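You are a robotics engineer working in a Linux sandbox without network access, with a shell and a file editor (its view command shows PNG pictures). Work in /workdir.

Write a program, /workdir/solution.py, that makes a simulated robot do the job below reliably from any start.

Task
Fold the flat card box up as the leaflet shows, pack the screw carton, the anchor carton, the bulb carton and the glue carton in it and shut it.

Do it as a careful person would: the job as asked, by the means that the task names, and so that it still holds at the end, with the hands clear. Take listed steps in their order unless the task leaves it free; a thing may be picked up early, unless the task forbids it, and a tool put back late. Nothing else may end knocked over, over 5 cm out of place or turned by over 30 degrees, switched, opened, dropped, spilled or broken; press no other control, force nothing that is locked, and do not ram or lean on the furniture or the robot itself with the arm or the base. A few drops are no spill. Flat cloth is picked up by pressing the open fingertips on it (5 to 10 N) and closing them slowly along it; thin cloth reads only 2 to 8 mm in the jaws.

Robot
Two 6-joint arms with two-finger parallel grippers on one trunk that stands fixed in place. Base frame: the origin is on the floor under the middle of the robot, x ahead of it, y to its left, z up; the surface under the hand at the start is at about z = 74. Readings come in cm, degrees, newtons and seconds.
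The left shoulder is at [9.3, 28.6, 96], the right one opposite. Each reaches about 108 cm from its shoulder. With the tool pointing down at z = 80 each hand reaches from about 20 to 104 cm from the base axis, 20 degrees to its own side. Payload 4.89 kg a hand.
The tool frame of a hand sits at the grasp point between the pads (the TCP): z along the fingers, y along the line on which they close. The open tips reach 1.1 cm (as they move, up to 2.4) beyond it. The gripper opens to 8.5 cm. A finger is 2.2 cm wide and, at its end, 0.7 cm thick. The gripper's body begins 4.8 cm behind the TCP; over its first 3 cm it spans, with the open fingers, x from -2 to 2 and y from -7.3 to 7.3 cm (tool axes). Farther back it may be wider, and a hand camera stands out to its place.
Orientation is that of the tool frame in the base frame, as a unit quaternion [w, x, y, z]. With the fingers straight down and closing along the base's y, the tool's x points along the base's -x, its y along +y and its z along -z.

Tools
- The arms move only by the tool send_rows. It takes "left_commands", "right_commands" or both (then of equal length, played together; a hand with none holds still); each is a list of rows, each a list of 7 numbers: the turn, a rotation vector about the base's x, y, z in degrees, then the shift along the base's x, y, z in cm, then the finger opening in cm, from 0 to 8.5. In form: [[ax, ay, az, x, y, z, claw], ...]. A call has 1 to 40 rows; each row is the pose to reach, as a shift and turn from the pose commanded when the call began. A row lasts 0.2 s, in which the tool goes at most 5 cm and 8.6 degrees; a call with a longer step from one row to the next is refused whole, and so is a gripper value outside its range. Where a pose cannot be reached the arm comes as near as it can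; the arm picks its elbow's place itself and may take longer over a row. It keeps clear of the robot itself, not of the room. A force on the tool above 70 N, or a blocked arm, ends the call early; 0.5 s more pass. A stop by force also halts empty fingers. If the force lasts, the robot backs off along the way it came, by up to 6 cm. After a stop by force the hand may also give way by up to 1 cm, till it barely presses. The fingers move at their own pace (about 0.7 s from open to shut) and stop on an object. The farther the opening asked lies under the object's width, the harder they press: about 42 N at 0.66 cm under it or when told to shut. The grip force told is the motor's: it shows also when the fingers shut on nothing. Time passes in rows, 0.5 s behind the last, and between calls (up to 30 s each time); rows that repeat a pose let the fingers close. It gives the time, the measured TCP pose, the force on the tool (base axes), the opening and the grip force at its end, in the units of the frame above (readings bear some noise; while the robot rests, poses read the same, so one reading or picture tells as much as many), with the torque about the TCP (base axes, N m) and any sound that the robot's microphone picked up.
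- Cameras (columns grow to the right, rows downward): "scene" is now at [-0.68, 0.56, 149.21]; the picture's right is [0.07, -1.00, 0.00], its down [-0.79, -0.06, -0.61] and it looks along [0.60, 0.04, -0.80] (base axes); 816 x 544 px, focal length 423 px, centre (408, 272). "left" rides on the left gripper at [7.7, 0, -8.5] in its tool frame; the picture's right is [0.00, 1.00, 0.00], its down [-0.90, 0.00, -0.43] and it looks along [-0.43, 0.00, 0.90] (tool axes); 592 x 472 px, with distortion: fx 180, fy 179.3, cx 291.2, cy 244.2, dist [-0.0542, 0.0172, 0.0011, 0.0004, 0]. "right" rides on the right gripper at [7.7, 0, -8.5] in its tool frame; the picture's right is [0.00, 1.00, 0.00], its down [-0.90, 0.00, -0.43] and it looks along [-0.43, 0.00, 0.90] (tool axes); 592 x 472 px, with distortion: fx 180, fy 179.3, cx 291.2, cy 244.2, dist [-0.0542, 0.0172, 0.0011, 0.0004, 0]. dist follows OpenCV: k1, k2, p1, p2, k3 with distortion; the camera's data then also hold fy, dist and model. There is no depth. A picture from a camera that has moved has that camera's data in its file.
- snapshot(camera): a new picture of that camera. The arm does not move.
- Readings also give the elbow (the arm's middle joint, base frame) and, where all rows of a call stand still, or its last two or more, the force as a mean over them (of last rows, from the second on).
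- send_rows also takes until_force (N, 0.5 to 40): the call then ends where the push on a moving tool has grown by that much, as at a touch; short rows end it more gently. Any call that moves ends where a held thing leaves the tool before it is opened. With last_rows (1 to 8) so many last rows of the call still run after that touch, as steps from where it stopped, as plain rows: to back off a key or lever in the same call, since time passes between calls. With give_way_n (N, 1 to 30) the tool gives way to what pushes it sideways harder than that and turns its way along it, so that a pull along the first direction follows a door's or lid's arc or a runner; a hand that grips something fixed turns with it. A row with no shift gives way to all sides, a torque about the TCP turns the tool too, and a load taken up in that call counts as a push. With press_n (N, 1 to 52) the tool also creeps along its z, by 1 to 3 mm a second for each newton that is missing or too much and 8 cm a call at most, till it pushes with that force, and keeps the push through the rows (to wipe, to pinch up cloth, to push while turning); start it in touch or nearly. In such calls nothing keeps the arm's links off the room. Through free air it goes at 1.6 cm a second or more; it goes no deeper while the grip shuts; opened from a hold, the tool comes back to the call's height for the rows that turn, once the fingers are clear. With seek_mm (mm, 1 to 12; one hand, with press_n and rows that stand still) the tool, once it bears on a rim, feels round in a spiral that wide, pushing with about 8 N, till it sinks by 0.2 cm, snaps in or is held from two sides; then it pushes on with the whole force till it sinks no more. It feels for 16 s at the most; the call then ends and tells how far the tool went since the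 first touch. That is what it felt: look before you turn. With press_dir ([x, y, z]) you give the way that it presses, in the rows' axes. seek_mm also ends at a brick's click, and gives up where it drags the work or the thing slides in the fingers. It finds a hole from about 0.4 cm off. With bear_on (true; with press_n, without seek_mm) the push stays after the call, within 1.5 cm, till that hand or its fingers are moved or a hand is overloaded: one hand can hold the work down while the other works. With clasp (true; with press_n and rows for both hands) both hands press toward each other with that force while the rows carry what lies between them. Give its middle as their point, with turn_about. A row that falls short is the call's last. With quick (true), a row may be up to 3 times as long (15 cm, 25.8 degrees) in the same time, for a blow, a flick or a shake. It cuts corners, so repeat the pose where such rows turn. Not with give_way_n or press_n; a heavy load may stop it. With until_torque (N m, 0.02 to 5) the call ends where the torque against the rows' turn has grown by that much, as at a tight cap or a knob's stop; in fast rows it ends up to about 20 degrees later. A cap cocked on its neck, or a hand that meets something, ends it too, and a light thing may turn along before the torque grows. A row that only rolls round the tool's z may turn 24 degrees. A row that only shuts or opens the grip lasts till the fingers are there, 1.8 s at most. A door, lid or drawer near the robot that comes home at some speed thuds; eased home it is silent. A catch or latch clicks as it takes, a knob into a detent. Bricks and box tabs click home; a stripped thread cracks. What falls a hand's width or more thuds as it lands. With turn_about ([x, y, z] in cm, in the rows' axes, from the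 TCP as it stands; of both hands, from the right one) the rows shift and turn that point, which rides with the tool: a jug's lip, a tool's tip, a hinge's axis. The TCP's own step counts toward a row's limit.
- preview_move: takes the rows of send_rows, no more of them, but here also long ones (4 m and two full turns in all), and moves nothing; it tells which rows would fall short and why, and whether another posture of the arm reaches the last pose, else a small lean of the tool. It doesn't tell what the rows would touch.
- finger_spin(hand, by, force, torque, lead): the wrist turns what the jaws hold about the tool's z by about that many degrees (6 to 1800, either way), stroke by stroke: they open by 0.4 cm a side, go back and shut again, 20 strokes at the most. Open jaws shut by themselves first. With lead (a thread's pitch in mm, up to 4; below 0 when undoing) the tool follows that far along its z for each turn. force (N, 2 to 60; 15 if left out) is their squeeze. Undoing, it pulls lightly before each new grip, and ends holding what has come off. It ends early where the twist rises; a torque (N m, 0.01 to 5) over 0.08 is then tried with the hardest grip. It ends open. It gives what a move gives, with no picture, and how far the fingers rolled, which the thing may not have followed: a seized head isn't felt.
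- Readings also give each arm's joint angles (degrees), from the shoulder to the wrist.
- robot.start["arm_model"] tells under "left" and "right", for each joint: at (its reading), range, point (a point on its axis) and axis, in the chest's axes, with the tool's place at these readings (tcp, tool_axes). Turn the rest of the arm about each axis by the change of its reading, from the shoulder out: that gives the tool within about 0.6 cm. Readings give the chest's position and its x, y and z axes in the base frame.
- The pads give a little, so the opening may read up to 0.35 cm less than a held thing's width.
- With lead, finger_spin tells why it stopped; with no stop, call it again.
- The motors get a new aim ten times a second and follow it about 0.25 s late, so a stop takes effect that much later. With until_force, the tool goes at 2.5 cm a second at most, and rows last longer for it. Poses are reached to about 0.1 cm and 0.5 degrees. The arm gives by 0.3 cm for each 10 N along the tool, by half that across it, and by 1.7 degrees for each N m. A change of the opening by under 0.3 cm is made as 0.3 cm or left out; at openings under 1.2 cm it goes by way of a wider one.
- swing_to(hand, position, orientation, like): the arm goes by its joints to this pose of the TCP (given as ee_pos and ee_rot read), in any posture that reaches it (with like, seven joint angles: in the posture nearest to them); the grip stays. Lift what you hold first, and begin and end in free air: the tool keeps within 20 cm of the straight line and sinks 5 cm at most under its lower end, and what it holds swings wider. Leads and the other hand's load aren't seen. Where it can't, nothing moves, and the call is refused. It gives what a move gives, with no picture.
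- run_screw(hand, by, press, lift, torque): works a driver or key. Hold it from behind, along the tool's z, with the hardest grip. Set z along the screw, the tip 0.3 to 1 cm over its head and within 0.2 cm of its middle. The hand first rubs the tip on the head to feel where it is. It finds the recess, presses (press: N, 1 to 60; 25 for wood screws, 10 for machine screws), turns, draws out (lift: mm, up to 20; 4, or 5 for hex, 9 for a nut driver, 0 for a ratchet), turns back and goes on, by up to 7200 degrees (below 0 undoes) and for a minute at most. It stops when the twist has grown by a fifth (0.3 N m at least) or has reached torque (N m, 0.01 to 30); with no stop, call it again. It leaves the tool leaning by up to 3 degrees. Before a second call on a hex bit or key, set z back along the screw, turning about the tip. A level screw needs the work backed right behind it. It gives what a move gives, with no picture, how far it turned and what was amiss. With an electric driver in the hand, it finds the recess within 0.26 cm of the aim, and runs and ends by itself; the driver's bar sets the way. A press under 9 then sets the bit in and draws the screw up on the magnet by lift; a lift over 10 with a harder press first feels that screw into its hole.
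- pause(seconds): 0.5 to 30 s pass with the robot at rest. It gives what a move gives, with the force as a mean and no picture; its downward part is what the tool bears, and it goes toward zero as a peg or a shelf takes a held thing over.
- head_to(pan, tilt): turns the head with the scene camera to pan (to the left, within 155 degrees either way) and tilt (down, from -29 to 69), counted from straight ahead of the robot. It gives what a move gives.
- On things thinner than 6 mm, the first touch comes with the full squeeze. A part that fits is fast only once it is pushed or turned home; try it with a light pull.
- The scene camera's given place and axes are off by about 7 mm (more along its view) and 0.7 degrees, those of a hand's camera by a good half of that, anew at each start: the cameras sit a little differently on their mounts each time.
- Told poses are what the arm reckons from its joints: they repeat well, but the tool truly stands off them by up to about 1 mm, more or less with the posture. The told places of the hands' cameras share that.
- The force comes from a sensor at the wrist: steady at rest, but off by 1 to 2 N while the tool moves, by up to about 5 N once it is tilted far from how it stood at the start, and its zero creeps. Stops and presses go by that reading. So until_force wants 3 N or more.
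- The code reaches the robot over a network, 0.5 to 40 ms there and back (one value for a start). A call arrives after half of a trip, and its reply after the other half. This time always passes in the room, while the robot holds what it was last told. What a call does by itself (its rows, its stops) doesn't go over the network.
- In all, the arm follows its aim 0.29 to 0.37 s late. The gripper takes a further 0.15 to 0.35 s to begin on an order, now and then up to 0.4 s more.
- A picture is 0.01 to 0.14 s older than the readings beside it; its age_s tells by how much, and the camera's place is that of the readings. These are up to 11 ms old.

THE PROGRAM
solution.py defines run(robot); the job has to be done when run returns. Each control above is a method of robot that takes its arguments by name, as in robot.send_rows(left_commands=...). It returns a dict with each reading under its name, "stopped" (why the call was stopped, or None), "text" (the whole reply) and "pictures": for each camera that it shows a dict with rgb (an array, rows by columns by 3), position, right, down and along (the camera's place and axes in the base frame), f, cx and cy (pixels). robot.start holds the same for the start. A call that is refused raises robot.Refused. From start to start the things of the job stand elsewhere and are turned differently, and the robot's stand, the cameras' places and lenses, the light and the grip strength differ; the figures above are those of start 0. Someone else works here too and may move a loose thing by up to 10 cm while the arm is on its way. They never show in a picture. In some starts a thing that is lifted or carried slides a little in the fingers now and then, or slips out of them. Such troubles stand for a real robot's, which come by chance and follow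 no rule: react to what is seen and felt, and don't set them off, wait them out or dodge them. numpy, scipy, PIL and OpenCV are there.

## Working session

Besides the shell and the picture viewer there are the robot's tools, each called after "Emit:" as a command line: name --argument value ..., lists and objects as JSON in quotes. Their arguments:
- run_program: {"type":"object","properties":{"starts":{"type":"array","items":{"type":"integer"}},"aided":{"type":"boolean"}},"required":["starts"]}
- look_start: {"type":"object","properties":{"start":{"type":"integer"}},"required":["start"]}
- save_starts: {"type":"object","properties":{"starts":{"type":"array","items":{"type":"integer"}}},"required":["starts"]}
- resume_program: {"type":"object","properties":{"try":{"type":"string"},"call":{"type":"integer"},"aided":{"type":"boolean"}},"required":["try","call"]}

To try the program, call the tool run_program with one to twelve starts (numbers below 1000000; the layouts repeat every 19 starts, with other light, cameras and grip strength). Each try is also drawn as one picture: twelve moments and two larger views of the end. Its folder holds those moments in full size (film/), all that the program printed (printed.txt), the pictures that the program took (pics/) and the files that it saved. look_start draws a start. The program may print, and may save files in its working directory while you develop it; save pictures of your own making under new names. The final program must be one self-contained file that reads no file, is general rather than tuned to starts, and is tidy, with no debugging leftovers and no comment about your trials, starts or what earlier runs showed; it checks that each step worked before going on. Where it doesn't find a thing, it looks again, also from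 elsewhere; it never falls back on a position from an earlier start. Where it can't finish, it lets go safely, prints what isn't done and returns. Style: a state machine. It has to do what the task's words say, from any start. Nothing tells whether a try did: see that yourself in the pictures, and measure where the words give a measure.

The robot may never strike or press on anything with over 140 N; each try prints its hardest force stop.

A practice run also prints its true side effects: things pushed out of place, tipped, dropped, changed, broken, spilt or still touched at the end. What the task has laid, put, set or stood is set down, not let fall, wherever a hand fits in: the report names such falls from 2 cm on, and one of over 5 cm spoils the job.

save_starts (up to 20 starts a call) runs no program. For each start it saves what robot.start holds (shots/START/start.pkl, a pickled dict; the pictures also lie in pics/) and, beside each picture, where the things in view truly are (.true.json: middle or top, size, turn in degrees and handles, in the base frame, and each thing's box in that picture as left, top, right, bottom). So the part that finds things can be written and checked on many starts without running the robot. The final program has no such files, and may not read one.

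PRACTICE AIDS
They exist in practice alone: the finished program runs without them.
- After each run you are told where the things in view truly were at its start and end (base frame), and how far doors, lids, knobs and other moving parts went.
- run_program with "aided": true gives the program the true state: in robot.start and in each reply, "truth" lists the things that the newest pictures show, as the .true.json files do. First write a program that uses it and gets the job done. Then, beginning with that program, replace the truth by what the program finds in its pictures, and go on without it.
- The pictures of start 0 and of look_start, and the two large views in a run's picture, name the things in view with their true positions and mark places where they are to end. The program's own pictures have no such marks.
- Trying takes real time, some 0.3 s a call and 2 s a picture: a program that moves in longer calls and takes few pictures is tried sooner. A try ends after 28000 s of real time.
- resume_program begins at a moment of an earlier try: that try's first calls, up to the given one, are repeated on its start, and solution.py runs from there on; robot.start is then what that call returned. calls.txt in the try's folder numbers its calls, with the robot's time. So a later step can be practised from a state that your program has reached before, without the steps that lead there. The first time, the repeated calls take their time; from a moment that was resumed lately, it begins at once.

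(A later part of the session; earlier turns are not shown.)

```bash
cd /workdir/dev; cat src/e_skills.py
```

```text
# ---------------------------------------------------------------- working on the box

OWN_SIDE = {'left': Y, 'right': -Y}
PARKED = {'left': (40, 42, 106), 'right': (40, -45, 106)}
MOUNT_DOUBT = np.array([0.4, 0.4, 0.4, 0.5, 0.5, 0.5])
WALL_TOP = (0, 9.3, 5.7)
FINGER_WIDTH = 2.2
FINGER_GIVE = 0.35      # cm that a finger yields when it pushes on an edge
ARM_STIFFNESS = 19      # N a cm, sideways
EDGE_PUSH = 15.5        # N on a panel's edge, for friction to lift it
SLIP = np.array([1.12, 1.12, 1.3])      # how much farther the fingertips go than the card under them
SPRUNG_BACK = 0.55      # the share of a fold that stays


def arc(centre, out, radius, angle):
    """The point that has swung up by an angle from lying a radius out from the centre."""
    return np.asarray(centre, float) + radius * (out * cos(angle) + Z * sin(angle))


def crease_of(name, v=0):
    return np.array([*PANELS[name].crease, CARD / 2]) + v * Y


def on_top(distance, swing, wall=90):
    """The point on the lid's outer face this far from its crease; swing is the lid's and the back wall's fold."""
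    return arc(arc(arc(crease_of('back wall'), -Y, 5.15, wall), -Y, distance, swing), -Y, CARD / 2, swing - 90)


class Skills:
    """Looking at the box, holding it, sliding it and folding its panels; points are in the box frame."""

    def __init__(self, robot):
        self.robot, self.arms, self.belief = robot, Arms(robot), Belief()
        self.room = None

    # poses and readings

    def box_turn(self):
        return about(Z, self.belief['place'][2])

    def pose(self, point, turn, opening=0.0, offset=(0, 0)):
        """The pose that has the middle of the fingertips, or a spot offset from it, at a point."""
        turn = self.box_turn() * turn
        return Pose(placed(point, self.belief['place']) - turn.apply([*offset, finger_reach(opening)]), turn, opening)

    def pad(self, point, turn, opening, side):
        """The pose that has the tip of one pad, the one on the given side, at a point."""
        return self.pose(point, turn, opening, (0, np.sign(turn.apply(Y) @ side) * opening / 2))

    def flanks(self, point, turn, opening, side):
        """The pose that has both fingertips' narrow edges on the given side at a point."""
        return self.pose(point, turn, opening, (np.sign(turn.apply(X) @ side) * FINGER_WIDTH / 2, 0))

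    def lag(self, hand, pose):
        """How far the hand stands off a pose."""
        return self.box_turn().inv().apply(self.arms.measured(hand).tcp - pose.tcp)

    def force(self, hand):
        return self.box_turn().inv().apply(self.arms.force(hand))

    def over(self, hand, pose, height=9):
        """A path up, across and down to a pose."""
        def raised(p):
            return p._replace(tcp=np.maximum(p.tcp, (-np.inf, -np.inf, TABLE + height + finger_reach(0))))

        return [raised(self.arms.aim[hand]), raised(pose), pose]

    def go(self, hand, path, **options):
        return self.arms.move({hand: path}, **options)

    def come_down(self, hand, pose, height=9, **options):
        """Goes to a pose from above, and feels whether anything is in the way."""
        self.go(hand, self.over(hand, pose, height)[:2], dwell=0.2, **options)
        if self.go(hand, pose, step=0.5, until_force=8, **options) and self.lag(hand, pose)[2] > 0.3:
            raise Trouble(f'the {hand} hand met something on its way down')

    # looking

    def view(self, camera):
        return View(camera, self.robot.snapshot(camera=camera)['pictures'][camera])

    def park(self, *hands):
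        self.arms.move({hand: self.over(hand, Pose(np.array(PARKED[hand], float), hanging(-X), 8.5), 26)
                        for hand in hands}, dwell=0.4)

    def stand_back(self, height=12, **where):
        """The hands go up over the box's middle line, to the v given, and look at it from their own ends."""
        self.arms.move({hand: self.over(hand, self.pose((0, v, height), hanging(*[OWN_SIDE[hand]] * 2, 12), 8), height)
                        for hand, v in where.items()}, dwell=0.4)

    def look(self, *unsure, guesses=({},)):
        """Finds the box's place anew, and the folds of the panels named, starting from each guess at them."""
        cameras = ('scene', 'right') if self.belief['lying on'] == 'lid' else ('scene', *HANDS)
        views = [self.view(camera) for camera in cameras]
        for anywhere in (False, True):
            beliefs = [Belief({**self.belief, **guess}) for guess in guesses]
            for belief in beliefs:
                if anywhere:
                    belief['place'] = TopView(views[0], belief).find_box(belief['place'], 40)[0]
                belief.update_from(views, unsure)
            best = min(beliefs, key=lambda belief: belief.mismatch(views))
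            if best.mismatch(views) < 0.14:
                self.belief = best
                return
        raise Trouble('the box does not look as it should')

    # holding

    def holding(self, hand, point, lean=20):
        side = OWN_SIDE[hand]
        return self.flanks(np.add(point, 0.15 * Z), hanging(side, side, lean), 6, side)

    def hold(self, hand, point, lean=20, force=40):
        """Presses the box down at a point, and goes on pressing."""
        self.come_down(hand, self.holding(hand, point, lean), point[2] + 6)
        self.bear(hand, force)

    def bear(self, hand, force, dwell=1, shift=0):
        self.go(hand, self.arms.shifted(hand, shift), step=0.2, dwell=dwell, press_n=force, press_dir=[0, 0, -1],
                bear_on=True)

    def brace(self, hand, way):
        """Has the holding hand lean against a push that is to come from that way."""
        excess = self.force(hand) * (1, 1, 0) + 7 * way
        self.bear(hand, 40, 0.2, self.box_turn().apply(excess / ARM_STIFFNESS))

    def let_go(self, *hands):
        self.arms.move({hand: self.arms.shifted(hand, 3 * Z) for hand in hands}, step=1, dwell=0.2)
        for hand in hands:
            self.arms.settle(hand)

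    def slide(self, hands, needs, change, **options):
        """The hands that have the box move with it, so that its place changes by so much."""
        start = self.belief['place']

        def riding(pose, place):
            turn = about(Z, place[2] - start[2])
            return Pose(placed((0, 0, 0), place) + turn.apply(pose.tcp - placed((0, 0, 0), start)),
                        turn * pose.turn, pose.opening)

        way = self.room.way(needs, start, start + change)
        self.arms.move({hand: [riding(self.arms.aim[hand], place) for place in way] for hand in hands},
                       dwell=0.4, **options)

    def slide_blank(self, goal):
        """Slides the blank toward a goal under both hands' fingertips."""
        self.arms.move({hand: self.over(hand, self.flanks(12.5 * side + 0.45 * Z, hanging(side, side, 8), 0, side))
                        for hand, side in OWN_SIDE.items()}, dwell=0.2)
        press = {'press_n': 8, 'press_dir': [0, 0, -1]}
        self.arms.move({hand: self.arms.shifted(hand) for hand in HANDS}, dwell=1, **press)
        change = goal - self.belief['place']
        change /= max(1, abs(change[2]) / 20, np.linalg.norm(change[:2]) / 11)
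        self.slide(HANDS, FLAT_BLANK, change * SLIP, **press)
        self.belief['place'] = self.belief['place'] + change
        self.let_go(*HANDS)

    def slide_tray(self, needs, goal):
        """Slides the box to a goal by its rolled front wall."""
        self.come_down('left', self.pose((0, 9.33, 2.5), hanging(-X), 4))
        self.go('left', self.pose((0, 9.33, 2.5), hanging(-X), 1.4), dwell=0.4)
        self.go('left', self.arms.shifted('left', opening=0), dwell=0.8)
        self.slide(['left'], needs, goal - self.belief['place'])
        self.belief['place'] = goal
        self.go('left', self.arms.shifted('left', opening=4), dwell=0.6)

    # folding

    def lift_edge(self, hand, name, crease, turn, opening, length):
        """Raises a flat panel to 60 degrees: a finger pushes on its edge toward the crease and swings up.

        The fingertip alone takes it only a little way; from there a second go has the edge on the pad."""
        out = PANELS[name].out

        def at(depth, height, swing=0):
            return self.pad(arc((*crease[:2], height), out, length, swing) - depth * out, turn, opening, out)

        self.go(hand, self.over(hand, at(-0.8, 6.5))[:2], dwell=0.4)
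        idle = self.force(hand)
        self.come_down(hand, at(-0.8, 0.6), 6.5)
        height = 0.0
        if self.go(hand, at(-0.8, -0.6), step=0.12, until_force=4):
            height = self.lag(hand, at(-0.8, 0))[2] - 0.06
        if height > 0.22:
            raise Trouble('something lies beside the panel')
        depth, push = 0.2, 4
        while push < EDGE_PUSH - 1.5 and depth < 1.5:
            depth += min(0.5, (EDGE_PUSH - push) / ARM_STIFFNESS)
            self.go(hand, at(depth, height), step=0.2, dwell=0.4)
            force = self.force(hand) - idle
            push = force @ out - 0.7 * max(force[2], 0)     # less the finger's drag on the table
        if push < 7:
            return      # an edge that is off the table already rides up the pad by itself
        slid = max(0, -self.lag(hand, at(0, height)) @ out - FINGER_GIVE)
        self.belief['place'] = self.belief['place'] - self.box_turn().apply(slid * out)
        depth -= slid
        self.go(hand, [at(depth, height, t) for t in range(2, 36, 2)], dwell=1.2)
        self.go(hand, [at(-0.4, height, 22), at(-0.4, height + 0.1)], step=0.5, dwell=0.2)
        self.go(hand, [at(depth * ramp(t, 55, 20), height + 0.1 - 1.2 * ramp(t, 25, 60), t) for t in range(0, 61, 4)],
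                step=0.4)
        self.note('lift', height, depth, push, slid, self.force(hand) - idle)
        if (self.force(hand) - idle) @ out < 2:
            raise Trouble('the panel slipped off the finger')

    def pushing(self, name, v, camera, angle):
        """The pose that has a pad behind a panel when the panel is folded by this angle."""
        out = PANELS[name].out
        edge = arc(crease_of(name, v), out, PANELS[name].length, angle)
        tip = arc(arc(edge, out, -1.2, max(angle, 90)), out, CARD / 2, angle - 90)
        return self.pad(tip, hanging(camera, out, 9), 7.5, out)

    def push_up(self, name, v, camera, angle, dwell=0):
        """The right hand gets a pad behind a panel and folds it up by an angle, while the left one holds."""
        panel = PANELS[name]
        flat = self.belief[name] < 40
        start = 60 if flat else self.belief[name] - 25
        path = [self.pushing(name, v, camera, t) for t in np.linspace(start, angle, 2 + int(angle - start) // 7)]
        if flat:
            self.brace('left', panel.out)
            self.lift_edge('right', name, crease_of(name, v), hanging(camera, panel.out, 9), 7.5, panel.length)
        else:
            self.come_down('right', path[0]._replace(tcp=path[0].tcp + self.box_turn().apply(0.5 * (panel.out + Z))))
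        self.go('right', path, dwell=dwell)

    def overfold(self, name, v, camera, angle, dwell):
        """Folds a panel far enough past its place for it to stand there when it has sprung back."""
        self.push_up(name, v, camera, angle, dwell)
        self.note('over', self.force('right'))
        self.go('right', [self.pushing(name, v, camera, t) for t in np.linspace(angle, 0.42 * angle, 8)])
        self.go('right', self.arms.shifted('right', 4 * Z))
        self.belief.set_fold(name, SPRUNG_BACK * angle)

    def sweep_ear(self, hand, s, end, angle, dwell):
        """One finger sweeps the ear round from outside while the other backs the side wall."""
        turn = hanging(OWN_SIDE[hand])
        path = [self.pose((s * u, end * v, 2.6), turn) for u, v in ((13.6, 10.3), (12.6, 12), (11, 13.4))]
        for t in np.linspace(0, angle, 12):
            inner = 9.15 - 3.6 * sin(t) + CARD / 2 * cos(t)
            outer = np.interp(t, (0, 20, 100, 125), (9.3, 10.3, 10.3, 9.3))
            v = 9.3 + 3.6 * cos(t) + CARD / 2 * sin(t) + FINGER_WIDTH / 2
            path.append(self.pose((s * (inner + outer) / 2, end * v, 2.6), turn, outer - inner))
        self.come_down(hand, path[0], 7)
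        self.go(hand, path[1:], dwell=dwell)
        self.go(hand, path[:-9:-1])
        self.go(hand, self.arms.shifted(hand, 5 * Z))

    def crease_front(self):
        """Stands the front wall up against the ears and starts the creases at its top."""
        def at(point, lean=20):
            return self.pad(point, hanging(-X, Y, lean), 4.5, Y)

        self.brace('right', Y)
        self.lift_edge('left', 'inner wall', crease_of('wall top'), hanging(-X, Y, 12), 4.5, 5.6)
        self.go('left', [at((0, 16.3, 3.8), 12), at((0, 15.7, 3.1))], step=0.5, dwell=0.2)
        path = ([at(arc(crease_of('front wall'), Y, 6.7, t)) for t in np.linspace(28, 118, 18)]
                + [at(arc((0, 9.65, 5.25), Y, 3.3 + 0.9 * k, 168 + 47 * k), 20 - 20 * k) for k in np.linspace(0, 0.6, 6)])
        self.go('left', path, dwell=3)
        self.go('left', path[:10:-1] + [at((0, 16, 8))])

    def flatten_wall_top(self):
        """Stands the front wall up and presses its top flat, for when one crease there has taken all the fold."""
        path = [self.flanks((0, v, z), hanging(Y, Y, 45), 6, -Y)
                for v, z in ((15, 3.6), (12.8, 3.9), (11.4, 4.6), (9.7, 5), (9.3, 5.7), (8.6, 6.3))]
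        self.go('left', self.over('left', path[0], 12))
        self.go('left', path, step=0.4, dwell=0.4)
        self.peek('over', ['left'])
        self.go('left', [self.pose((0, 9.1, z), hanging(Y, Y, lean), 6) for lean, z in ((20, 5.55), (0, 5.3))], step=0.2)
        self.peek('rolled', ['left'])
        self.bear('left', 45, 4)
        self.peek('flat', ['left'])
        self.let_go('left')

    def roll_over(self):
        """Rolls the front wall over the ears till its tabs click into the floor. Tells whether they did."""
        def at(point, opening, lean):
            return self.pad(point, hanging(-X, Y, lean), opening, -Y)

        def inside(gap):
            """The inner finger on the inner wall, which is this angle off the front wall; the outer one backs that."""
            k, lean = ramp(gap, 20, 110), 35 * ramp(gap, 30, 108)
            radius = 3.7 - 0.4 * k + 0.75 * ramp(gap, 55, 30)
            point = arc(arc((0, 8.95 + 0.26 * k, 5.25 + 0.54 * k), -Y, radius, gap - 90), -Y, CARD / 2, gap)
            return at(point, (9.8 - point[1]) / cos(lean), lean)

        def squeezing(v, opening=0, lean=0):
            return self.pad((0, v, 0.8), hanging(-X, Y, lean), opening, Y)

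        self.go('left', self.over('left', at((0, 16, 7), 4.7, 35), 12))
        self.go('left', [at((0, v, z), 4.7, 35) for v, z in ((13.9, 6.3), (11, 6.9), (8.5, 6.7), (6.1, 6.7))],
                step=0.8, dwell=0.4)
        self.peek('up', ['left'])
        self.go('left', [inside(gap) for gap in np.linspace(104, 20, 28)], dwell=0.6)
        self.peek('20', ['left'])
        self.go('left', squeezing(9.8, 3.5), dwell=0.6)
        clicks = self.arms.clicks
        for pose in (squeezing(9.8, 2), squeezing(9.8, 1.3), squeezing(9.3)):
            self.go('left', pose, dwell=1)
        self.peek('shut', ['left'])
        for _ in range(4):
            if self.arms.clicks > clicks and self.arms.measured('left').opening < 1.2:
                break
            self.go('left', squeezing(9.3, lean=10), dwell=1)
            self.go('left', squeezing(9.3), dwell=1)
            self.note('rocked', self.arms.measured('left').opening)
        self.go('left', self.arms.shifted('left', self.box_turn().apply(Y), 8.5), step=0.5, dwell=0.6)
        self.go('left', self.arms.shifted('left', 10 * Z), step=1.5)

    def swing_lid(self, angle, flap_share):
        """Takes the lid by its flap and swings it up with the back wall; the flap turns along by that share."""
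        def carried(t, opening=0):
            flap = 75 + flap_share * t
            tip = arc(arc(crease_of('back wall'), -Y, 23.4 - 0.15 * ramp(t, 20, 100), t), -Y, 2.4, flap)
            return self.pad(arc(tip, -Y, CARD / 2, flap - 90), hanging(-X, -Y, 90 - flap), opening, -Y)

        start = self.belief['back wall']
        if start < 3:
            self.push_up('flap', 0, -X, 80)
            self.go('right', carried(start, 7), step=0.4)
        else:
            self.come_down('right', between(carried(start, 7), carried(start)._replace(opening=7), 0.8), 12)
        self.go('right', carried(start), step=0.4, dwell=0.8)
        self.note('pinched', self.arms.measured('right').opening)
        if self.arms.measured('right').opening < 0.1:
            raise Trouble('the fingers missed the flap')
        self.go('right', [carried(t) for t in np.linspace(start, angle, 21)], dwell=3)
        rest = 0.35 * angle
        self.go('right', [carried(t) for t in np.linspace(angle, rest, 12)] + [carried(rest, 4)], dwell=0.6)
        self.go('right', self.arms.shifted('right', 5 * Z))
        self.belief.update({'back wall': rest, 'flap': max(self.belief['flap'], 22)})

    def on_lid(self, angle):
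        return self.holding('left', arc((0, -9.65, CARD), -Y, 7.85, angle))

    def press_lid(self):
        """The left hand holds the lid flat on the table, with the tray tipped up behind it."""
        above = self.belief['back wall'] + 12
        self.come_down('left', self.on_lid(above))
        self.go('left', [self.on_lid(t) for t in np.linspace(above, 0, 15)])
        self.bear('left', 40)
        self.belief.update({'lying on': 'lid', 'lid': 0})

    def release_lid(self):
        self.go('left', [self.on_lid(t) for t in np.linspace(0, 55, 20)])
        self.arms.settle('left')
        self.belief['lying on'] = 'floor'

    # shutting

    def straddling(self, swing):
        """The right hand's pose with one pad on the upright back wall and the other on the lid."""
        point = on_top(6, swing)
        _, v, z = point - (0, -9.85, 3.8)
        return self.pad(point, hanging(-X, -Y, np.degrees(np.arctan2(z, v))), np.hypot(v, z), Y)

    def bring_lid_over(self):
        """The right hand gets under the lid, pushes it up and over the tray, and keeps it there."""
        def behind(point):
            return self.pad(point, hanging(-X, -Y, 40), np.clip((point[2] - 1.5) / sin(40), 0, 7.3), Y)

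        bent = max(self.belief['lid'], 0)
        points = [on_top(np.interp(swing, (90, 105, 120, 135), (16.4, 12, 9, 7)), swing, min(swing - bent, 90))
                  for swing in np.linspace(min(self.belief['back wall'] + bent - 7, 135), 135, 16)]
        self.hold('left', WALL_TOP, 30, 25)
        self.go('right', self.over('right', behind(points[0] - 5 * Y), 26))
        self.go('right', [behind(point) for point in points])
        self.go('right', self.straddling(144), step=0.5, dwell=2)
        self.go('left', [self.arms.shifted('left', self.box_turn().apply(shift)) for shift in ((0, 1, 1.5), (0, 8, 3))],
                step=1, dwell=0.6)
        self.arms.settle('left')
        self.belief.update({'back wall': 89, 'lid': 48})

    def tuck_flap(self):
        """The left hand turns the flap down inside the front wall and guides it while the lid sinks."""
        def tucking(point):
            return self.flanks(point, hanging(Y, Y, 30), 6, -Y)

        crease = on_top(18.3, 160)
        path = [tucking(arc(crease, Y, 3.4, -slope)) for slope in np.linspace(-25, 87, 10)]
        self.go('left', [tucking(crease + (0, 8, 2.5)), path[0]], step=1.5)
        self.go('left', path, step=0.4, dwell=0.4)
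        self.peek('tuck')
        for swing, point in ((170, (0, 8.1, 7.3)), (176, (0, 8.3, 6.7))):
            self.arms.move({'right': self.straddling(swing), 'left': tucking(point)}, step=0.2, dwell=0.4)
            self.peek(swing)
        self.go('left', tucking((0, 12, 9.5)), step=1)
        self.go('right', self.straddling(180), step=0.2, dwell=0.6)
        self.peek('shut')


# ---------------------------------------------------------------- packing

SLOTS = {'screw': (-2.7, -4.2), 'bulb': (3.3, -3.7), 'anchor': (2.7, 3.8), 'glue': (-3.3, 3.3)}
STOWAGE = np.array([(-7.7, -9.3), (7.7, 7.6)])      # the part of the floor that the wings and the flap leave free
VIEWPOINTS = ((0, 0, 9), (-7, 0, 11), (0, 8, 11), (-7, 8, 14), (0, -6, 16), (-12, 0, 18))
OVER_WALLS = 7.5
CLEAR_OUTLINE = 0.3     # cm by which a carton's outline may miss its picture


class Packer(Skills):
    """The left hand finds the cartons, takes them and sets them down in the box."""

    def __init__(self, robot):
        super().__init__(robot)
        self.white = None       # in the left hand's camera
        self.put = {}           # where each carton was set down
        self.stowed = {}        # the outlines, in the box frame, of those that were seen in the box

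    def in_box(self, place):
        return covers((18.3, 19.3), self.belief['place'], placed((0, 0, 0), place))

    def ground(self, place):
        if self.in_box(place):
            return TABLE + CARD
        return TABLE + BOARD[2] * covers(BOARD, self.room.board, placed((0, 0, 0), place))

    def outline(self, carton):
        points = placed(along(mirrored((0.5, -0.5), (0.5, 0.5)) + [(0.5, -0.5)], 0.1)[0] * carton.size, carton.place)
        return self.box_turn().inv().apply(points - placed((0, 0, 0), self.belief['place']))[:, :2]

    @staticmethod
    def across(place, height, opening):
        """The pose with the fingertips at this height, across the width of a carton at a place."""
        camera = about(Z, place[2]).apply(X)
        turn = hanging(camera * np.sign(camera @ (Y - X / 2)))
        return Pose(placed((0, 0, finger_reach(opening)), place, height), turn, opening)

    def see(self, name, pose):
        """Looks for a carton from a pose of the left hand."""
        self.go('left', self.over('left', pose, OVER_WALLS), dwell=0.4)
        carton = find_carton(self.view('left'), self.belief['left'], self.white, name, self.ground)
        self.note(name, carton)
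        return carton

    def sightings(self, name):
        """Rough places of a carton: where it was let go, then what shows from high over the table."""
        if name in self.put:
            yield self.put[name]
        for x, y, _ in (self.room.board, self.belief['place'], (40, 25, 0), (65, 25, 0)):
            carton = self.see(name, self.across((x, y, 0), TABLE + 20, 8.5))
            if carton:
                yield carton.place

    def locate(self, name):
        """Looks at a carton from near by, and from other sides if its outline is not clear."""
        for place in self.sightings(name):
            for x, y, height in VIEWPOINTS:
                carton = self.see(name, self.across(place + (x, y, 0), TABLE + height, 8))
                if carton and carton.miss < CLEAR_OUTLINE:
                    return carton
        raise Trouble(f'the {name} carton is not to be seen')

    def pick(self, name, carton):
        """Grips a carton after a last look from just above it, and tells how it lay."""
        for _ in range(3):
            aimed, seen = carton, self.see(name, self.across(carton.place, TABLE + 6.5, carton.size[1] + 2.2))
            if seen and seen.miss < CLEAR_OUTLINE:
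                carton = seen
            if np.linalg.norm((carton.place - aimed.place)[:2]) < 1.5:
                break
        width = carton.size[1]
        self.come_down('left', self.across(carton.place, carton.foot + 0.35, width + 2.2), 6)
        self.go('left', self.across(carton.place, carton.foot + 0.35, width - 0.3), step=0.3, dwell=0.8)
        self.note('grip', self.arms.reply['left_width'], self.arms.reply['left_grip_force'])
        if not self.gripping(width):
            raise Trouble(f'the fingers missed the {name} carton')
        return carton

    def gripping(self, width):
        return self.arms.reply['left_grip_force'] > 1.5 and abs(self.arms.measured('left').opening - width) < 0.5

    def free_slot(self, name, size):
        """The spot nearest to this carton's own that has room for it and the fingers."""
        spots = np.mgrid[-4:4.1:0.1, size[0] / 2 - 8.3:7.2 - size[0] / 2:0.1].reshape(2, -1).T
        for outline in self.stowed.values():
            u, v = abs(spots[:, None] - outline).T
            spots = spots[((v > size[0] / 2 + 0.4) | (u > size[1] / 2 + np.where(v < 2, 2.0, 0.4))).all(0)]
        if not len(spots):
            self.stowed.clear()
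            raise Trouble(f'there is no room left for the {name} carton')
        return spots[np.linalg.norm(spots - SLOTS[name], axis=1).argmin()]

    def set_down(self, pose, leeway):
        """Lowers the carton in the hand till it bears, at most leeway over this pose, and lets go of it."""
        self.go('left', self.over('left', pose, OVER_WALLS)[:2], step=2, dwell=0.4, carrying=True)
        for height, step in ((1.2, 0.5), (-0.6, 0.15)):
            if self.go('left', pose._replace(tcp=pose.tcp + height * Z), step=step, until_force=4, carrying=True):
                break
        self.note('down', self.lag('left', pose), self.arms.reply['left_width'], self.arms.reply['left_grip_force'], self.force('left'))
        if self.lag('left', pose)[2] > leeway:
            raise Trouble('the carton met something on its way down')
        self.go('left', self.arms.shifted('left', opening=pose.opening + 1.1), dwell=0.8)

    def move_carton(self, name, carton):
        slot = self.free_slot(name, carton.size)
        carton = self.pick(name, carton)
        taken = self.arms.aim['left']
        self.put.pop(name, None)

        def goal():
            return self.pose((*slot, CARD + 0.35), hanging(Y), taken.opening)

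        try:
            self.go('left', self.over('left', goal(), OVER_WALLS)[:2], step=2, dwell=0.4, carrying=True)
            self.look()
            self.set_down(goal(), 1.2)
        except Trouble:
            if self.gripping(carton.size[1]):
                self.set_down(taken, 4)
            raise
        self.put[name] = np.array([*goal().tcp[:2], self.belief['place'][2] + 90])

    def nudge_carton(self, name, carton):
        """Draws a carton that lies in the box away from the walls, under the fingertips."""
        outline = self.outline(carton)
        shift = np.maximum(STOWAGE[0] + 0.7 - outline.min(0), 0) + np.minimum(STOWAGE[1] - 0.7 - outline.max(0), 0)
        self.come_down('left', self.pose((*outline.mean(0), CARD + carton.size[2]), hanging(Y)), OVER_WALLS)
        self.go('left', self.arms.shifted('left'), dwell=1, press_n=5)
        self.go('left', self.arms.shifted('left', self.box_turn().apply((*shift, 0))), step=0.3, dwell=0.4, press_n=5)
        self.stand_back(left=4)
        self.look()
        self.put[name] = carton.place
```

```bash
cd /workdir/dev; cat src/f_job.py; cat src/z_debug.py
```

```text
# ---------------------------------------------------------------- the job

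# The states in their order: what each brings about, and how often it may act before the job is given up.
STATES = {
    'find_blank': ('finding the blank', 4),
    'make_room': ('sliding the blank to where there is room', 12),
    'fold_sides': ('folding the sides up', 8),
    'fold_ears': ('folding the ears in', 7),
    'raise_front': ('raising the front wall', 5),
    'roll_front': ('rolling the front wall over and locking it', 8),
    'raise_back': ('raising the back wall', 8),
    'fold_lid_panels': ("folding the lid's wings and flap", 16),
    'pack': ('packing the four cartons', 28),
    'shut': ('shutting the lid', 5),
}
SETBACKS = 20

# The lid's panels: the least fold that lets each enter the tray, the room it needs, and how it is overfolded.
LID_PANELS = {
    ('wing', FAR): (86, FAR_WING, (-26, -Y, 166, 5)),
    'flap': (52, FAR_WING, (0, -X, 120, 4)),
    ('wing', NEAR): (86, NEAR_WING, (-26, -Y, 166, 5)),
}
ROLLED = dict.fromkeys([*SIDES, *EARS, 'front wall', 'wall top', 'inner wall'], 90)
UNROLLED = {'front wall': 51, 'wall top': 45, 'inner wall': 15}
SHUT = {'back wall': 90, 'lid': 90, 'flap': 90}
SPRUNG_OPEN = {'back wall': 52, 'lid': 49, 'flap': 60}


class Job(Packer):
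    """The states. Each names the next if its step is seen to be done; else it acts, looks, and names itself."""

    def __init__(self, robot):
        super().__init__(robot)
        self.visits = Counter()
        self.locked = False

    def find_blank(self):
        self.park(*HANDS)
        self.belief = Belief()
        if self.visits['find_blank'] > 1:
            self.robot.head_to(pan=(-20, 15, -5)[self.visits['find_blank'] % 3], tilt=55)
        views = [self.view('scene')]
        self.belief['place'] = GRID.mean((0, 1))
        self.belief['place'], score = TopView(views[0], self.belief).find_box(self.belief['place'], 70)
        if score < 0.35:
            raise Trouble('the blank is not to be seen')
        for hand, spots in (('right', ((-24, 17, -X), (6, 14, -X), (-6, 19, -Y), (-24, 11, -Y))),
                            ('left', ((8, 13, -X), (-8, 20, -X), (-6, 19, Y), (8, 10, Y)))):
            for v, height, camera in spots:
                self.go(hand, self.pose((1, v, height), hanging(camera), 8.5), dwell=0.4)
                views.append(self.view(hand))
            self.park(hand)
        self.belief.fit(views[1:], {'place': (2, 2, 3)}, (24, 16, 8))
        self.belief.fit(views[:1], {'scene': 2 * MOUNT_DOUBT}, (18, 10))
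        agreeing, _ = self.belief.fit(views, {'place': (1, 1, 2), 'scene': MOUNT_DOUBT, 'left': MOUNT_DOUBT,
                                              'right': MOUNT_DOUBT}, (14, 8, 4, 3))
        self.note('agree', agreeing)
        if agreeing < 900:
            raise Trouble('the cameras do not agree on where the blank lies')
        self.belief.update({('hue', view.camera): self.belief.card_hue(view) for view in views})
        self.white = self.belief.white(views[-1])
        self.room = Room(TopView(views[0], self.belief))
        return 'make_room'

    def blank_has_room(self, slack):
        return self.room.will_do(FLAT_BLANK, self.belief['place'], self.room.best_place(FLAT_BLANK, HANDY), slack)

    def make_room(self):
        if self.belief['front wall'] > 15 or self.blank_has_room(0.6):
            return 'fold_sides'
        self.stand_back(left=14, right=-14)
        self.slide_blank(self.room.best_place(FLAT_BLANK, HANDY))
        self.stand_back(left=6, right=-16)
        self.look()
        return 'make_room'

    def fold_sides(self):
        low = [name for name in SIDES if self.belief[name] < 86]
        if not low:
            return 'fold_ears'
        if not self.blank_has_room(1.5):
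            return 'make_room'
        self.stand_back(left=6, right=-16)
        self.hold('left', (-2 * low[0][1], 6, CARD))
        self.overfold(low[0], -3, -Y, 168, 5)
        self.let_go('left')
        self.stand_back(left=6, right=-16)
        self.look(*SIDES, *EARS)
        return 'fold_sides'

    def fold_ears(self):
        loose = [name for name in EARS if self.belief[name] < 72]
        if not loose or self.belief['front wall'] > 30:
            return 'raise_front'
        if not self.blank_has_room(1.5):
            return 'make_room'
        hand, holder, end = ('left', 'right', 1) if loose[0][0] == 'front ear' else ('right', 'left', -1)
        self.stand_back(left=13, right=-13)
        self.hold(holder, (0, -4 * end, CARD))
        for name, s in loose:
            if name == loose[0][0]:
                self.sweep_ear(hand, s, end, 154, 4)
                self.belief[name, s] = 89
        self.let_go(holder)
        self.stand_back(left=13, right=-13)
        self.look(*SIDES, *EARS)
        return 'fold_ears'

    def raise_front(self):
        if self.belief['front wall'] > 30:
            return 'roll_front'
        if not self.blank_has_room(1.5):
            return 'make_room'
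        self.stand_back(left=18, right=-13)
        self.hold('right', (0, -5, CARD))
        self.crease_front()
        self.belief.update(UNROLLED)
        self.let_go('right')
        self.stand_back(left=18, right=-13)
        self.look('front wall', 'inner wall')
        return 'raise_front'

    def roll_front(self):
        if self.locked:
            return 'raise_back'
        self.hold('right', (0, -5, CARD))
        if self.belief['front wall'] < 66:
            if self.visits['roll_front'] > 1:
                self.flatten_wall_top()
            self.roll_over()
        else:
            self.hold('left', WALL_TOP, 30, 25)
            self.bear('left', 25 if self.arms.clicks else 40, 3)
            self.peek('press', ['left'])
        pressed = self.belief['front wall'] >= 66
        self.let_go(*HANDS)
        self.stand_back(left=16, right=-16)
        self.look('front wall', guesses=(ROLLED, UNROLLED))
        self.locked = pressed and self.belief['front wall'] >= 66
        if self.locked:
            self.belief.update(ROLLED)
        return 'roll_front'

    def look_at_lid(self, *unsure):
        """Looks at the box with its lid out; a hand that holds the lid flat goes on holding it."""
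        if self.belief['lying on'] == 'lid':
            self.stand_back(right=-36)
        else:
            self.stand_back(24, right=-40)
            self.stand_back(left=6)
        self.look('back wall', *unsure)

    def set_tray_down(self):
        if self.belief['lying on'] == 'lid':
            self.stand_back(24, right=-40)
            self.release_lid()
            self.look_at_lid()

    def give_tray_room(self, needs):
        """Slides the tray to where these needs are met. Tells whether it had to."""
        goal = self.room.best_place(needs, self.belief['place'])
        if self.room.will_do(needs, self.belief['place'], goal, 1.2):
            return False
        self.note('goal', goal, self.room.margins(needs, [goal, self.belief['place']]).min(0))
        self.set_tray_down()
        self.slide_tray(needs, goal)
        self.look_at_lid()
        return True

    def raise_back(self):
        if self.belief['back wall'] > 11:
            return 'fold_lid_panels'
        if not self.give_tray_room(FAR_WING):
            self.stand_back(right=-30)
            self.hold('left', (0, 5, CARD))
            self.swing_lid(*((70, 0.7) if self.belief['flap'] > 52 else (100, 0.25)))
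            self.let_go('left')
            self.look_at_lid()
        return 'raise_back'

    def fold_lid_panels(self):
        flat = [name for name, (least, _, _) in LID_PANELS.items() if self.belief[name] < least]
        if not flat or self.stowed:
            self.set_tray_down()
            return 'pack' if self.belief['back wall'] > 11 else 'raise_back'
        _, needs, way = LID_PANELS[flat[0]]
        if not self.give_tray_room(needs):
            if self.belief['lying on'] == 'floor':
                self.press_lid()
                self.look_at_lid()
            self.overfold(flat[0], *way)
            self.look_at_lid(flat[0])
        return 'fold_lid_panels'

    def pack(self):
        missing = [name for name in SLOTS if name not in self.stowed]
        if not missing:
            return 'shut'
        name = missing[0]
        carton = self.locate(name)
        outline = self.outline(carton)
        if ((outline > STOWAGE[0]) & (outline < STOWAGE[1])).all() and carton.size[2] < 4.5:
            self.stowed[name] = outline
        elif self.in_box(carton.place):
            self.nudge_carton(name, carton)
        else:
            self.move_carton(name, carton)
        return 'pack'

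    def shut(self):
        swing = self.belief['back wall'] + self.belief['lid']
        if swing > 171:
            return 'done'
        if swing < 135:
            self.bring_lid_over()
            self.look()
        else:
            self.go('right', self.over('right', self.straddling(135), 22))
            self.stand_back(left=20)
        self.go('right', [self.straddling(swing) for swing in (144, 154, 164)], step=0.5, dwell=0.4)
        self.belief.update({'back wall': 89, 'lid': 70})
        self.look()
        self.go('right', self.straddling(164))
        self.tuck_flap()
        flush = self.pose((0, 8.5, 5.3), hanging(Y), 6)
        self.go('left', self.over('left', flush)[:2])
        self.go('left', flush, step=0.3, until_force=12)
        self.peek('flush')
        self.go('right', self.arms.shifted('right', self.box_turn().apply(5 * Z - 3 * Y)), step=1)
        self.let_go('left')
        self.stand_back(20, left=22, right=-26)
        self.look('back wall', 'lid', guesses=(SHUT, SPRUNG_OPEN))
        return 'shut'

    def recover(self):
        """Lets go, finds the box and its folds anew, and names the state to go on from."""
        self.back_off()
        if not self.room:
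            return 'find_blank'
        guesses = ({}, SHUT, SPRUNG_OPEN) if self.belief['lid'] > 20 else ({},)
        view = self.view('scene')
        finds = [TopView(view, Belief({**self.belief, **guess})).find_box(self.belief['place'], 40) for guess in guesses]
        place, score = max(finds, key=lambda find: find[1])
        if score < 0.35:
            raise Trouble('the box is not to be seen')
        self.belief['place'] = place
        if self.locked:
            self.stand_back(26, left=18, right=-36)
            self.look('back wall', 'lid', *LID_PANELS, guesses=guesses)
            return 'raise_back'
        self.stand_back(14, left=13, right=-13)
        self.look(*SIDES, *EARS, 'front wall')
        return 'make_room'

    def back_off(self):
        self.arms.move({hand: self.arms.shifted(hand, opening=min(self.arms.measured(hand).opening + 1.5, 8.5))
                        for hand in HANDS}, dwell=0.6)
        self.let_go(*HANDS)
        self.let_go(*HANDS)
        self.belief['lying on'] = 'floor'
        self.park(*HANDS)

    def note(self, *a):
        pass

    def peek(self, *a):
        pass


def run(robot):
    job, state, step = Job(robot), 'find_blank', 'find_blank'
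    while state != 'done':
        step = state if state in STATES else step
        job.visits[state] += 1
        if job.visits['recover'] > SETBACKS or job.visits[step] > STATES[step][1] + job.visits['recover']:
            print('Not done:', ', '.join(STATES[name][0] for name in list(STATES)[list(STATES).index(step):]))
            break
        try:
            state = getattr(job, state)()
        except (Trouble, robot.Refused) as trouble:
            print(f'Setback in {STATES[step][0]}: {trouble}')
            state = 'recover'
    else:
        print('The box is folded, packed and shut.')
    try:
        job.back_off()
    except (Trouble, robot.Refused) as trouble:
        print('The hands could not be taken clear:', trouble)

# ================================================================ development hook
import pickle, base64, traceback
SHORT = {('side',1):('left side','S+'),('side',-1):('right side','S-'),('front ear',1):('left front ear','FE+'),('front ear',-1):('right front ear','FE-'),
 ('back ear',1):('left back ear','BE+'),('back ear',-1):('right back ear','BE-'),'front wall':('front wall','FW'),'wall top':('wall top','WT'),'inner wall':('inner wall','IW'),
 'back wall':('back wall','BW'),'lid':('lid','LID'),('wing',1):('left lid wing','W+'),('wing',-1):('right lid wing','W-'),'flap':('lid flap','LF')}
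def fmt(v):
    if isinstance(v,np.ndarray): return '('+','.join(f'{x:.2f}'.rstrip('0').rstrip('.') if abs(x)<1 else f'{x:.1f}' for x in v)+')'
    if isinstance(v,Carton): return fmt(np.array(v.place))+f' f{v.foot:.1f} h{v.size[2]} m{v.miss:.2f}'
    return f'{v:.2f}' if isinstance(v,float) else str(v)
def print(*a):
    with open('log.txt','a') as f: f.write(' '.join(map(fmt,a))+'\n')
def true_place(T):
    b=T['flat card box']; yaw=(b['yaw']+360)%360-180
    M={'left side':(9.15,0),'right side':(-9.15,0),'front wall':(0,9.65),'back wall':(0,-9.65)}
    A=[(0,0)];B=[b['centre'][:2]]
    if b['tilt']>4:
        M={'back wall':(0,-9.65),'lid':(0,-14.77),'lid flap':(0,-33.06)}; A=[(0,-9.65+9.65*cos(b['tilt']))]
    for k,m in M.items():
        if 'flat card box '+k in T: A.append(m);B.append(T['flat card box '+k]['pivot'][:2])
    A=np.array(A,float);B=np.array(B,float)
    if len(A)>2:
        a=A-A.mean(0);bb=B-B.mean(0); yaw=np.degrees(np.arctan2((a[:,0]*bb[:,1]-a[:,1]*bb[:,0]).sum(),(a*bb).sum()))
    return np.r_[B.mean(0)-placed([*A.mean(0),0],(0,0,yaw))[:2],yaw]
class Spy:
    def __init__(s,robot): s.r=robot; s.start=robot.start; s.Refused=robot.Refused; s.n=OFFSET; s.T={}; s.shots=[]; s.clock=0
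    def __getattr__(s,k):
        def f(**kw):
            rep=getattr(s.r,k)(**kw); s.n+=1; s.clock=rep.get('clock',s.clock)
            if k=='snapshot':
                c=kw['camera']; s.T.update({t['name']:t for t in rep.get('truth',[])}); s.shots.append((s.n,c,{a:b for a,b in rep['pictures'][c].items() if a!='rgb'},rep.get('truth',[])))
            extra=[l[:130] for l in rep['text'].split('\n') if l.startswith(('heard','stopped')) or 'reach' in l]
            extra=[l for l in extra if not('until_force' in kw and l.startswith('stopped') and 'limit' not in l and 'held' not in l) and not('held thing' in l and not VERBOSE)]
            if extra: print('   !',f'#{s.n}',extra)
            return rep
        return f
LOOKS=[]; HISTORY=[]; LAST={}; SEEN={}; MIS=[0]
_mis=Belief.mismatch
def _m(s,v): MIS.append(_mis(s,v)); return MIS[-1]
Belief.mismatch=_m
def folds_of(T): return {k:T['flat card box '+n]['now'] for k,(n,_) in SHORT.items() if 'flat card box '+n in T}
def changed(T):
    F=folds_of(T); out=' '.join(f'{SHORT[k][1]}={a:.0f}' for k,a in F.items() if abs(a-LAST.get(k,0))>1.4)
    LAST.update({k:a for k,a in F.items() if abs(a-LAST.get(k,0))>1.4}); return out
def off(job,T):
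    if 'flat card box' not in T: return ''
    d=true_place(T)-job.belief['place']; d[:2]=placed([*d[:2],0],(0,0,-job.belief['place'][2]))[:2]; t=T['flat card box']['tilt']
    return 'off'+fmt(d)+(f' tilt{t}' if t else '')
Plain=Job
class Job(Plain):
    def note(s,*a): print('  ',*a)
    def peek(s,tag,cams=('left','right')):
        if not PEEK: return
        s.robot.T={}
        for c in cams: s.view(c)
        r=s.arms.reply; print('  .',tag,f'#{s.robot.n}','L',s.force('left').round(),r['left_width'],'R',s.force('right').round(),r['right_width'],changed(s.robot.T),off(s,s.robot.T))
    def look(s,*unsure,**kw):
        s.robot.T={}; n=len(s.robot.shots); before=dict(s.belief); err=None; out=None
        try: out=super().look(*unsure,**kw)
        except Trouble as e: err=e
        T=s.robot.T; LOOKS.append((before,unsure,s.robot.shots[n:],dict(s.belief)))
        F=folds_of(T); print('  look',f'#{s.robot.n}',s.belief['place'],off(s,T),f'm{MIS[-1]:.2f}',*[f'{SHORT[k][1]}={s.belief[k]:.0f}'+(f'/{F[k]:.0f}' if abs(F.get(k,s.belief[k])-s.belief[k])>2.5 else '') for k in SHORT if (k in unsure and abs(s.belief[k]-SEEN.get(k,0))>4) or abs(F.get(k,s.belief[k])-s.belief[k])>8],err or ''); SEEN.update({k:s.belief[k] for k in unsure}); changed(T)
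        if CHEAT:
            s.belief.update(folds_of(T))
            if 'flat card box' in T and np.abs(true_place(T)-s.belief['place'])[:2].max()>0.3: s.belief['place']=true_place(T)
        elif err: raise err
        return out
def wrap(name):
    def f(s):
        if not HISTORY or HISTORY[-1][1]!=name: print(f'== {name} #{s.robot.n} t={s.robot.clock:.0f}')
        HISTORY.append((s.robot.n,name,pickle.dumps(({k:v for k,v in s.__dict__.items() if k not in('robot','arms','belief','room')},dict(s.belief),s.room and {k:(v.astype(np.float16) if getattr(v,'ndim',0)==2 else v) for k,v in s.room.__dict__.items()},{h:s.arms.aim[h].opening for h in HANDS}))))
        if name==STOP or (STOP and RESUME and len(HISTORY)>4): raise SystemExit
        return getattr(Plain,name)(s)
    return f
for _n in STATE_NAMES: setattr(Job,_n,wrap(_n))
plain_run=run
def run(robot):
    spy=Spy(robot)
    if RESUME:
        import zlib
        name,blob=RESUME; d,b,room,op=pickle.loads(zlib.decompress(base64.b64decode(blob)))
        def first(s):
            s.__dict__.update(d); s.belief.update(b); s.room=Room.__new__(Room); s.room.__dict__.update({k:(v.astype(float) if getattr(v,'ndim',0)==2 else v) for k,v in room.items()})
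            for h in HANDS: s.arms.aim[h]=s.arms.aim[h]._replace(opening=op[h])
            return name
        Job.find_blank=first
    try: plain_run(spy)
    except SystemExit: pass
    except Exception: print(traceback.format_exc()[-330:])
    print('END',f'#{spy.n} t={spy.clock:.0f}')
    pickle.dump((LOOKS,HISTORY,spy.shots),open('dev.pkl','wb'))
```

```bash
cd /workdir/dev; cat src/d_arms.py
```

```text
# ---------------------------------------------------------------- moving

HANDS = ('left', 'right')
ROWS_A_SECOND = 5
Pose = namedtuple('Pose', 'tcp turn opening')


def finger_reach(opening):
    """How far the fingertips stand beyond the TCP: they swing on links as they open."""
    return np.sqrt(5.75 ** 2 - (opening / 2 - 0.57) ** 2) - 3.35


def hanging(camera, toward=Y, lean=0):
    """Fingers down, the hand's camera on the given side, the wrist leaning toward a direction."""
    return about(np.cross(Z, toward), lean) * Rotation.from_matrix(np.c_[camera, np.cross(-Z, camera), -Z])


def between(a, b, share):
    swing = Rotation.from_rotvec((b.turn * a.turn.inv()).as_rotvec() * share)
    return Pose(a.tcp + (b.tcp - a.tcp) * share, swing * a.turn, a.opening + (b.opening - a.opening) * share)


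class Arms:
    """Takes the hands through base-frame poses and keeps the latest readings."""

    def __init__(self, robot):
        self.robot, self.reply = robot, robot.start
        self.aim = {hand: self.measured(hand) for hand in HANDS}
        self.clicks = 0

    def measured(self, hand):
        turn = Rotation.from_quat(np.roll(self.reply[hand + '_ee_rot'], -1))
        return Pose(np.array(self.reply[hand + '_ee_pos'], float), turn, min(self.reply[hand + '_width'], 8.5))

    def force(self, hand):
        return np.array(self.reply[hand + '_ft_force'], float)

    def settle(self, hand):
        """Takes the measured pose as the commanded one, as the robot does after a stop or a press."""
        self.aim[hand] = self.measured(hand)._replace(opening=self.aim[hand].opening)

    def shifted(self, hand, shift=0, opening=None):
        aim = self.aim[hand]
        return Pose(aim.tcp + shift, aim.turn, aim.opening if opening is None else opening)

    def rows(self, hand, path, step):
        rows = [self.aim[hand]]
        for goal in path if isinstance(path, list) else [path]:
            last = rows[-1]
            count = 1 + int(max(np.linalg.norm(goal.tcp - last.tcp) / step,
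                                np.degrees((goal.turn * last.turn.inv()).magnitude()) / 7.5,
                                abs(goal.opening - last.opening) / min(2.4, 2 * step)))
            rows += [between(last, goal, (k + 1) / count) for k in range(count)]
        return rows[1:]

    def move(self, paths, step=3.0, dwell=0.0, carrying=False, **options):
        """Runs each hand's path, step cm a row, and dwells at its end. Tells whether a touch ended it."""
        rows = {hand: self.rows(hand, path, step) for hand, path in paths.items()}
        total = max(map(len, rows.values())) + round(dwell * ROWS_A_SECOND)
        rows = {hand: poses + poses[-1:] * (total - len(poses)) for hand, poses in rows.items()}
        done = 0
        while done < total:
            part = {hand: poses[done:done + 40] for hand, poses in rows.items()}
            self.reply = self.robot.send_rows(**options, **{
                hand + '_commands': [self.command(hand, pose) for pose in poses] for hand, poses in part.items()})
            self.clicks += self.reply['text'].count('click')
            stop = self.reply['stopped'] or ('out of reach' if 'out of reach' in self.reply['text'] else None)
            lost = stop and 'held thing left' in stop
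            if lost and not carrying:
                row = int(stop.split('row ')[1].split()[0]) - 1 if 'row ' in stop else 39
                for hand, poses in part.items():
                    self.aim[hand] = poses[:row + 1][-1]
                    self.settle(hand)
                rest = {hand: poses[min(done + row, total - 1):] for hand, poses in rows.items()}
                return self.move(rest, 3.5, **options)
            for hand, poses in part.items():
                self.aim[hand] = poses[-1]
                if stop or 'press_n' in options:
                    self.settle(hand)
            if self.reply['stopped'] and not lost and 'until_force' in options:
                return True
            if stop:
                raise Trouble(f'a move ended early: {stop}')
            done += 40
        return False

    def command(self, hand, pose):
        aim = self.aim[hand]
        turn = (pose.turn * aim.turn.inv()).as_rotvec(degrees=True)
        return [float(value) for value in (*turn, *(pose.tcp - aim.tcp), np.clip(pose.opening, 0, 8.5))]
```

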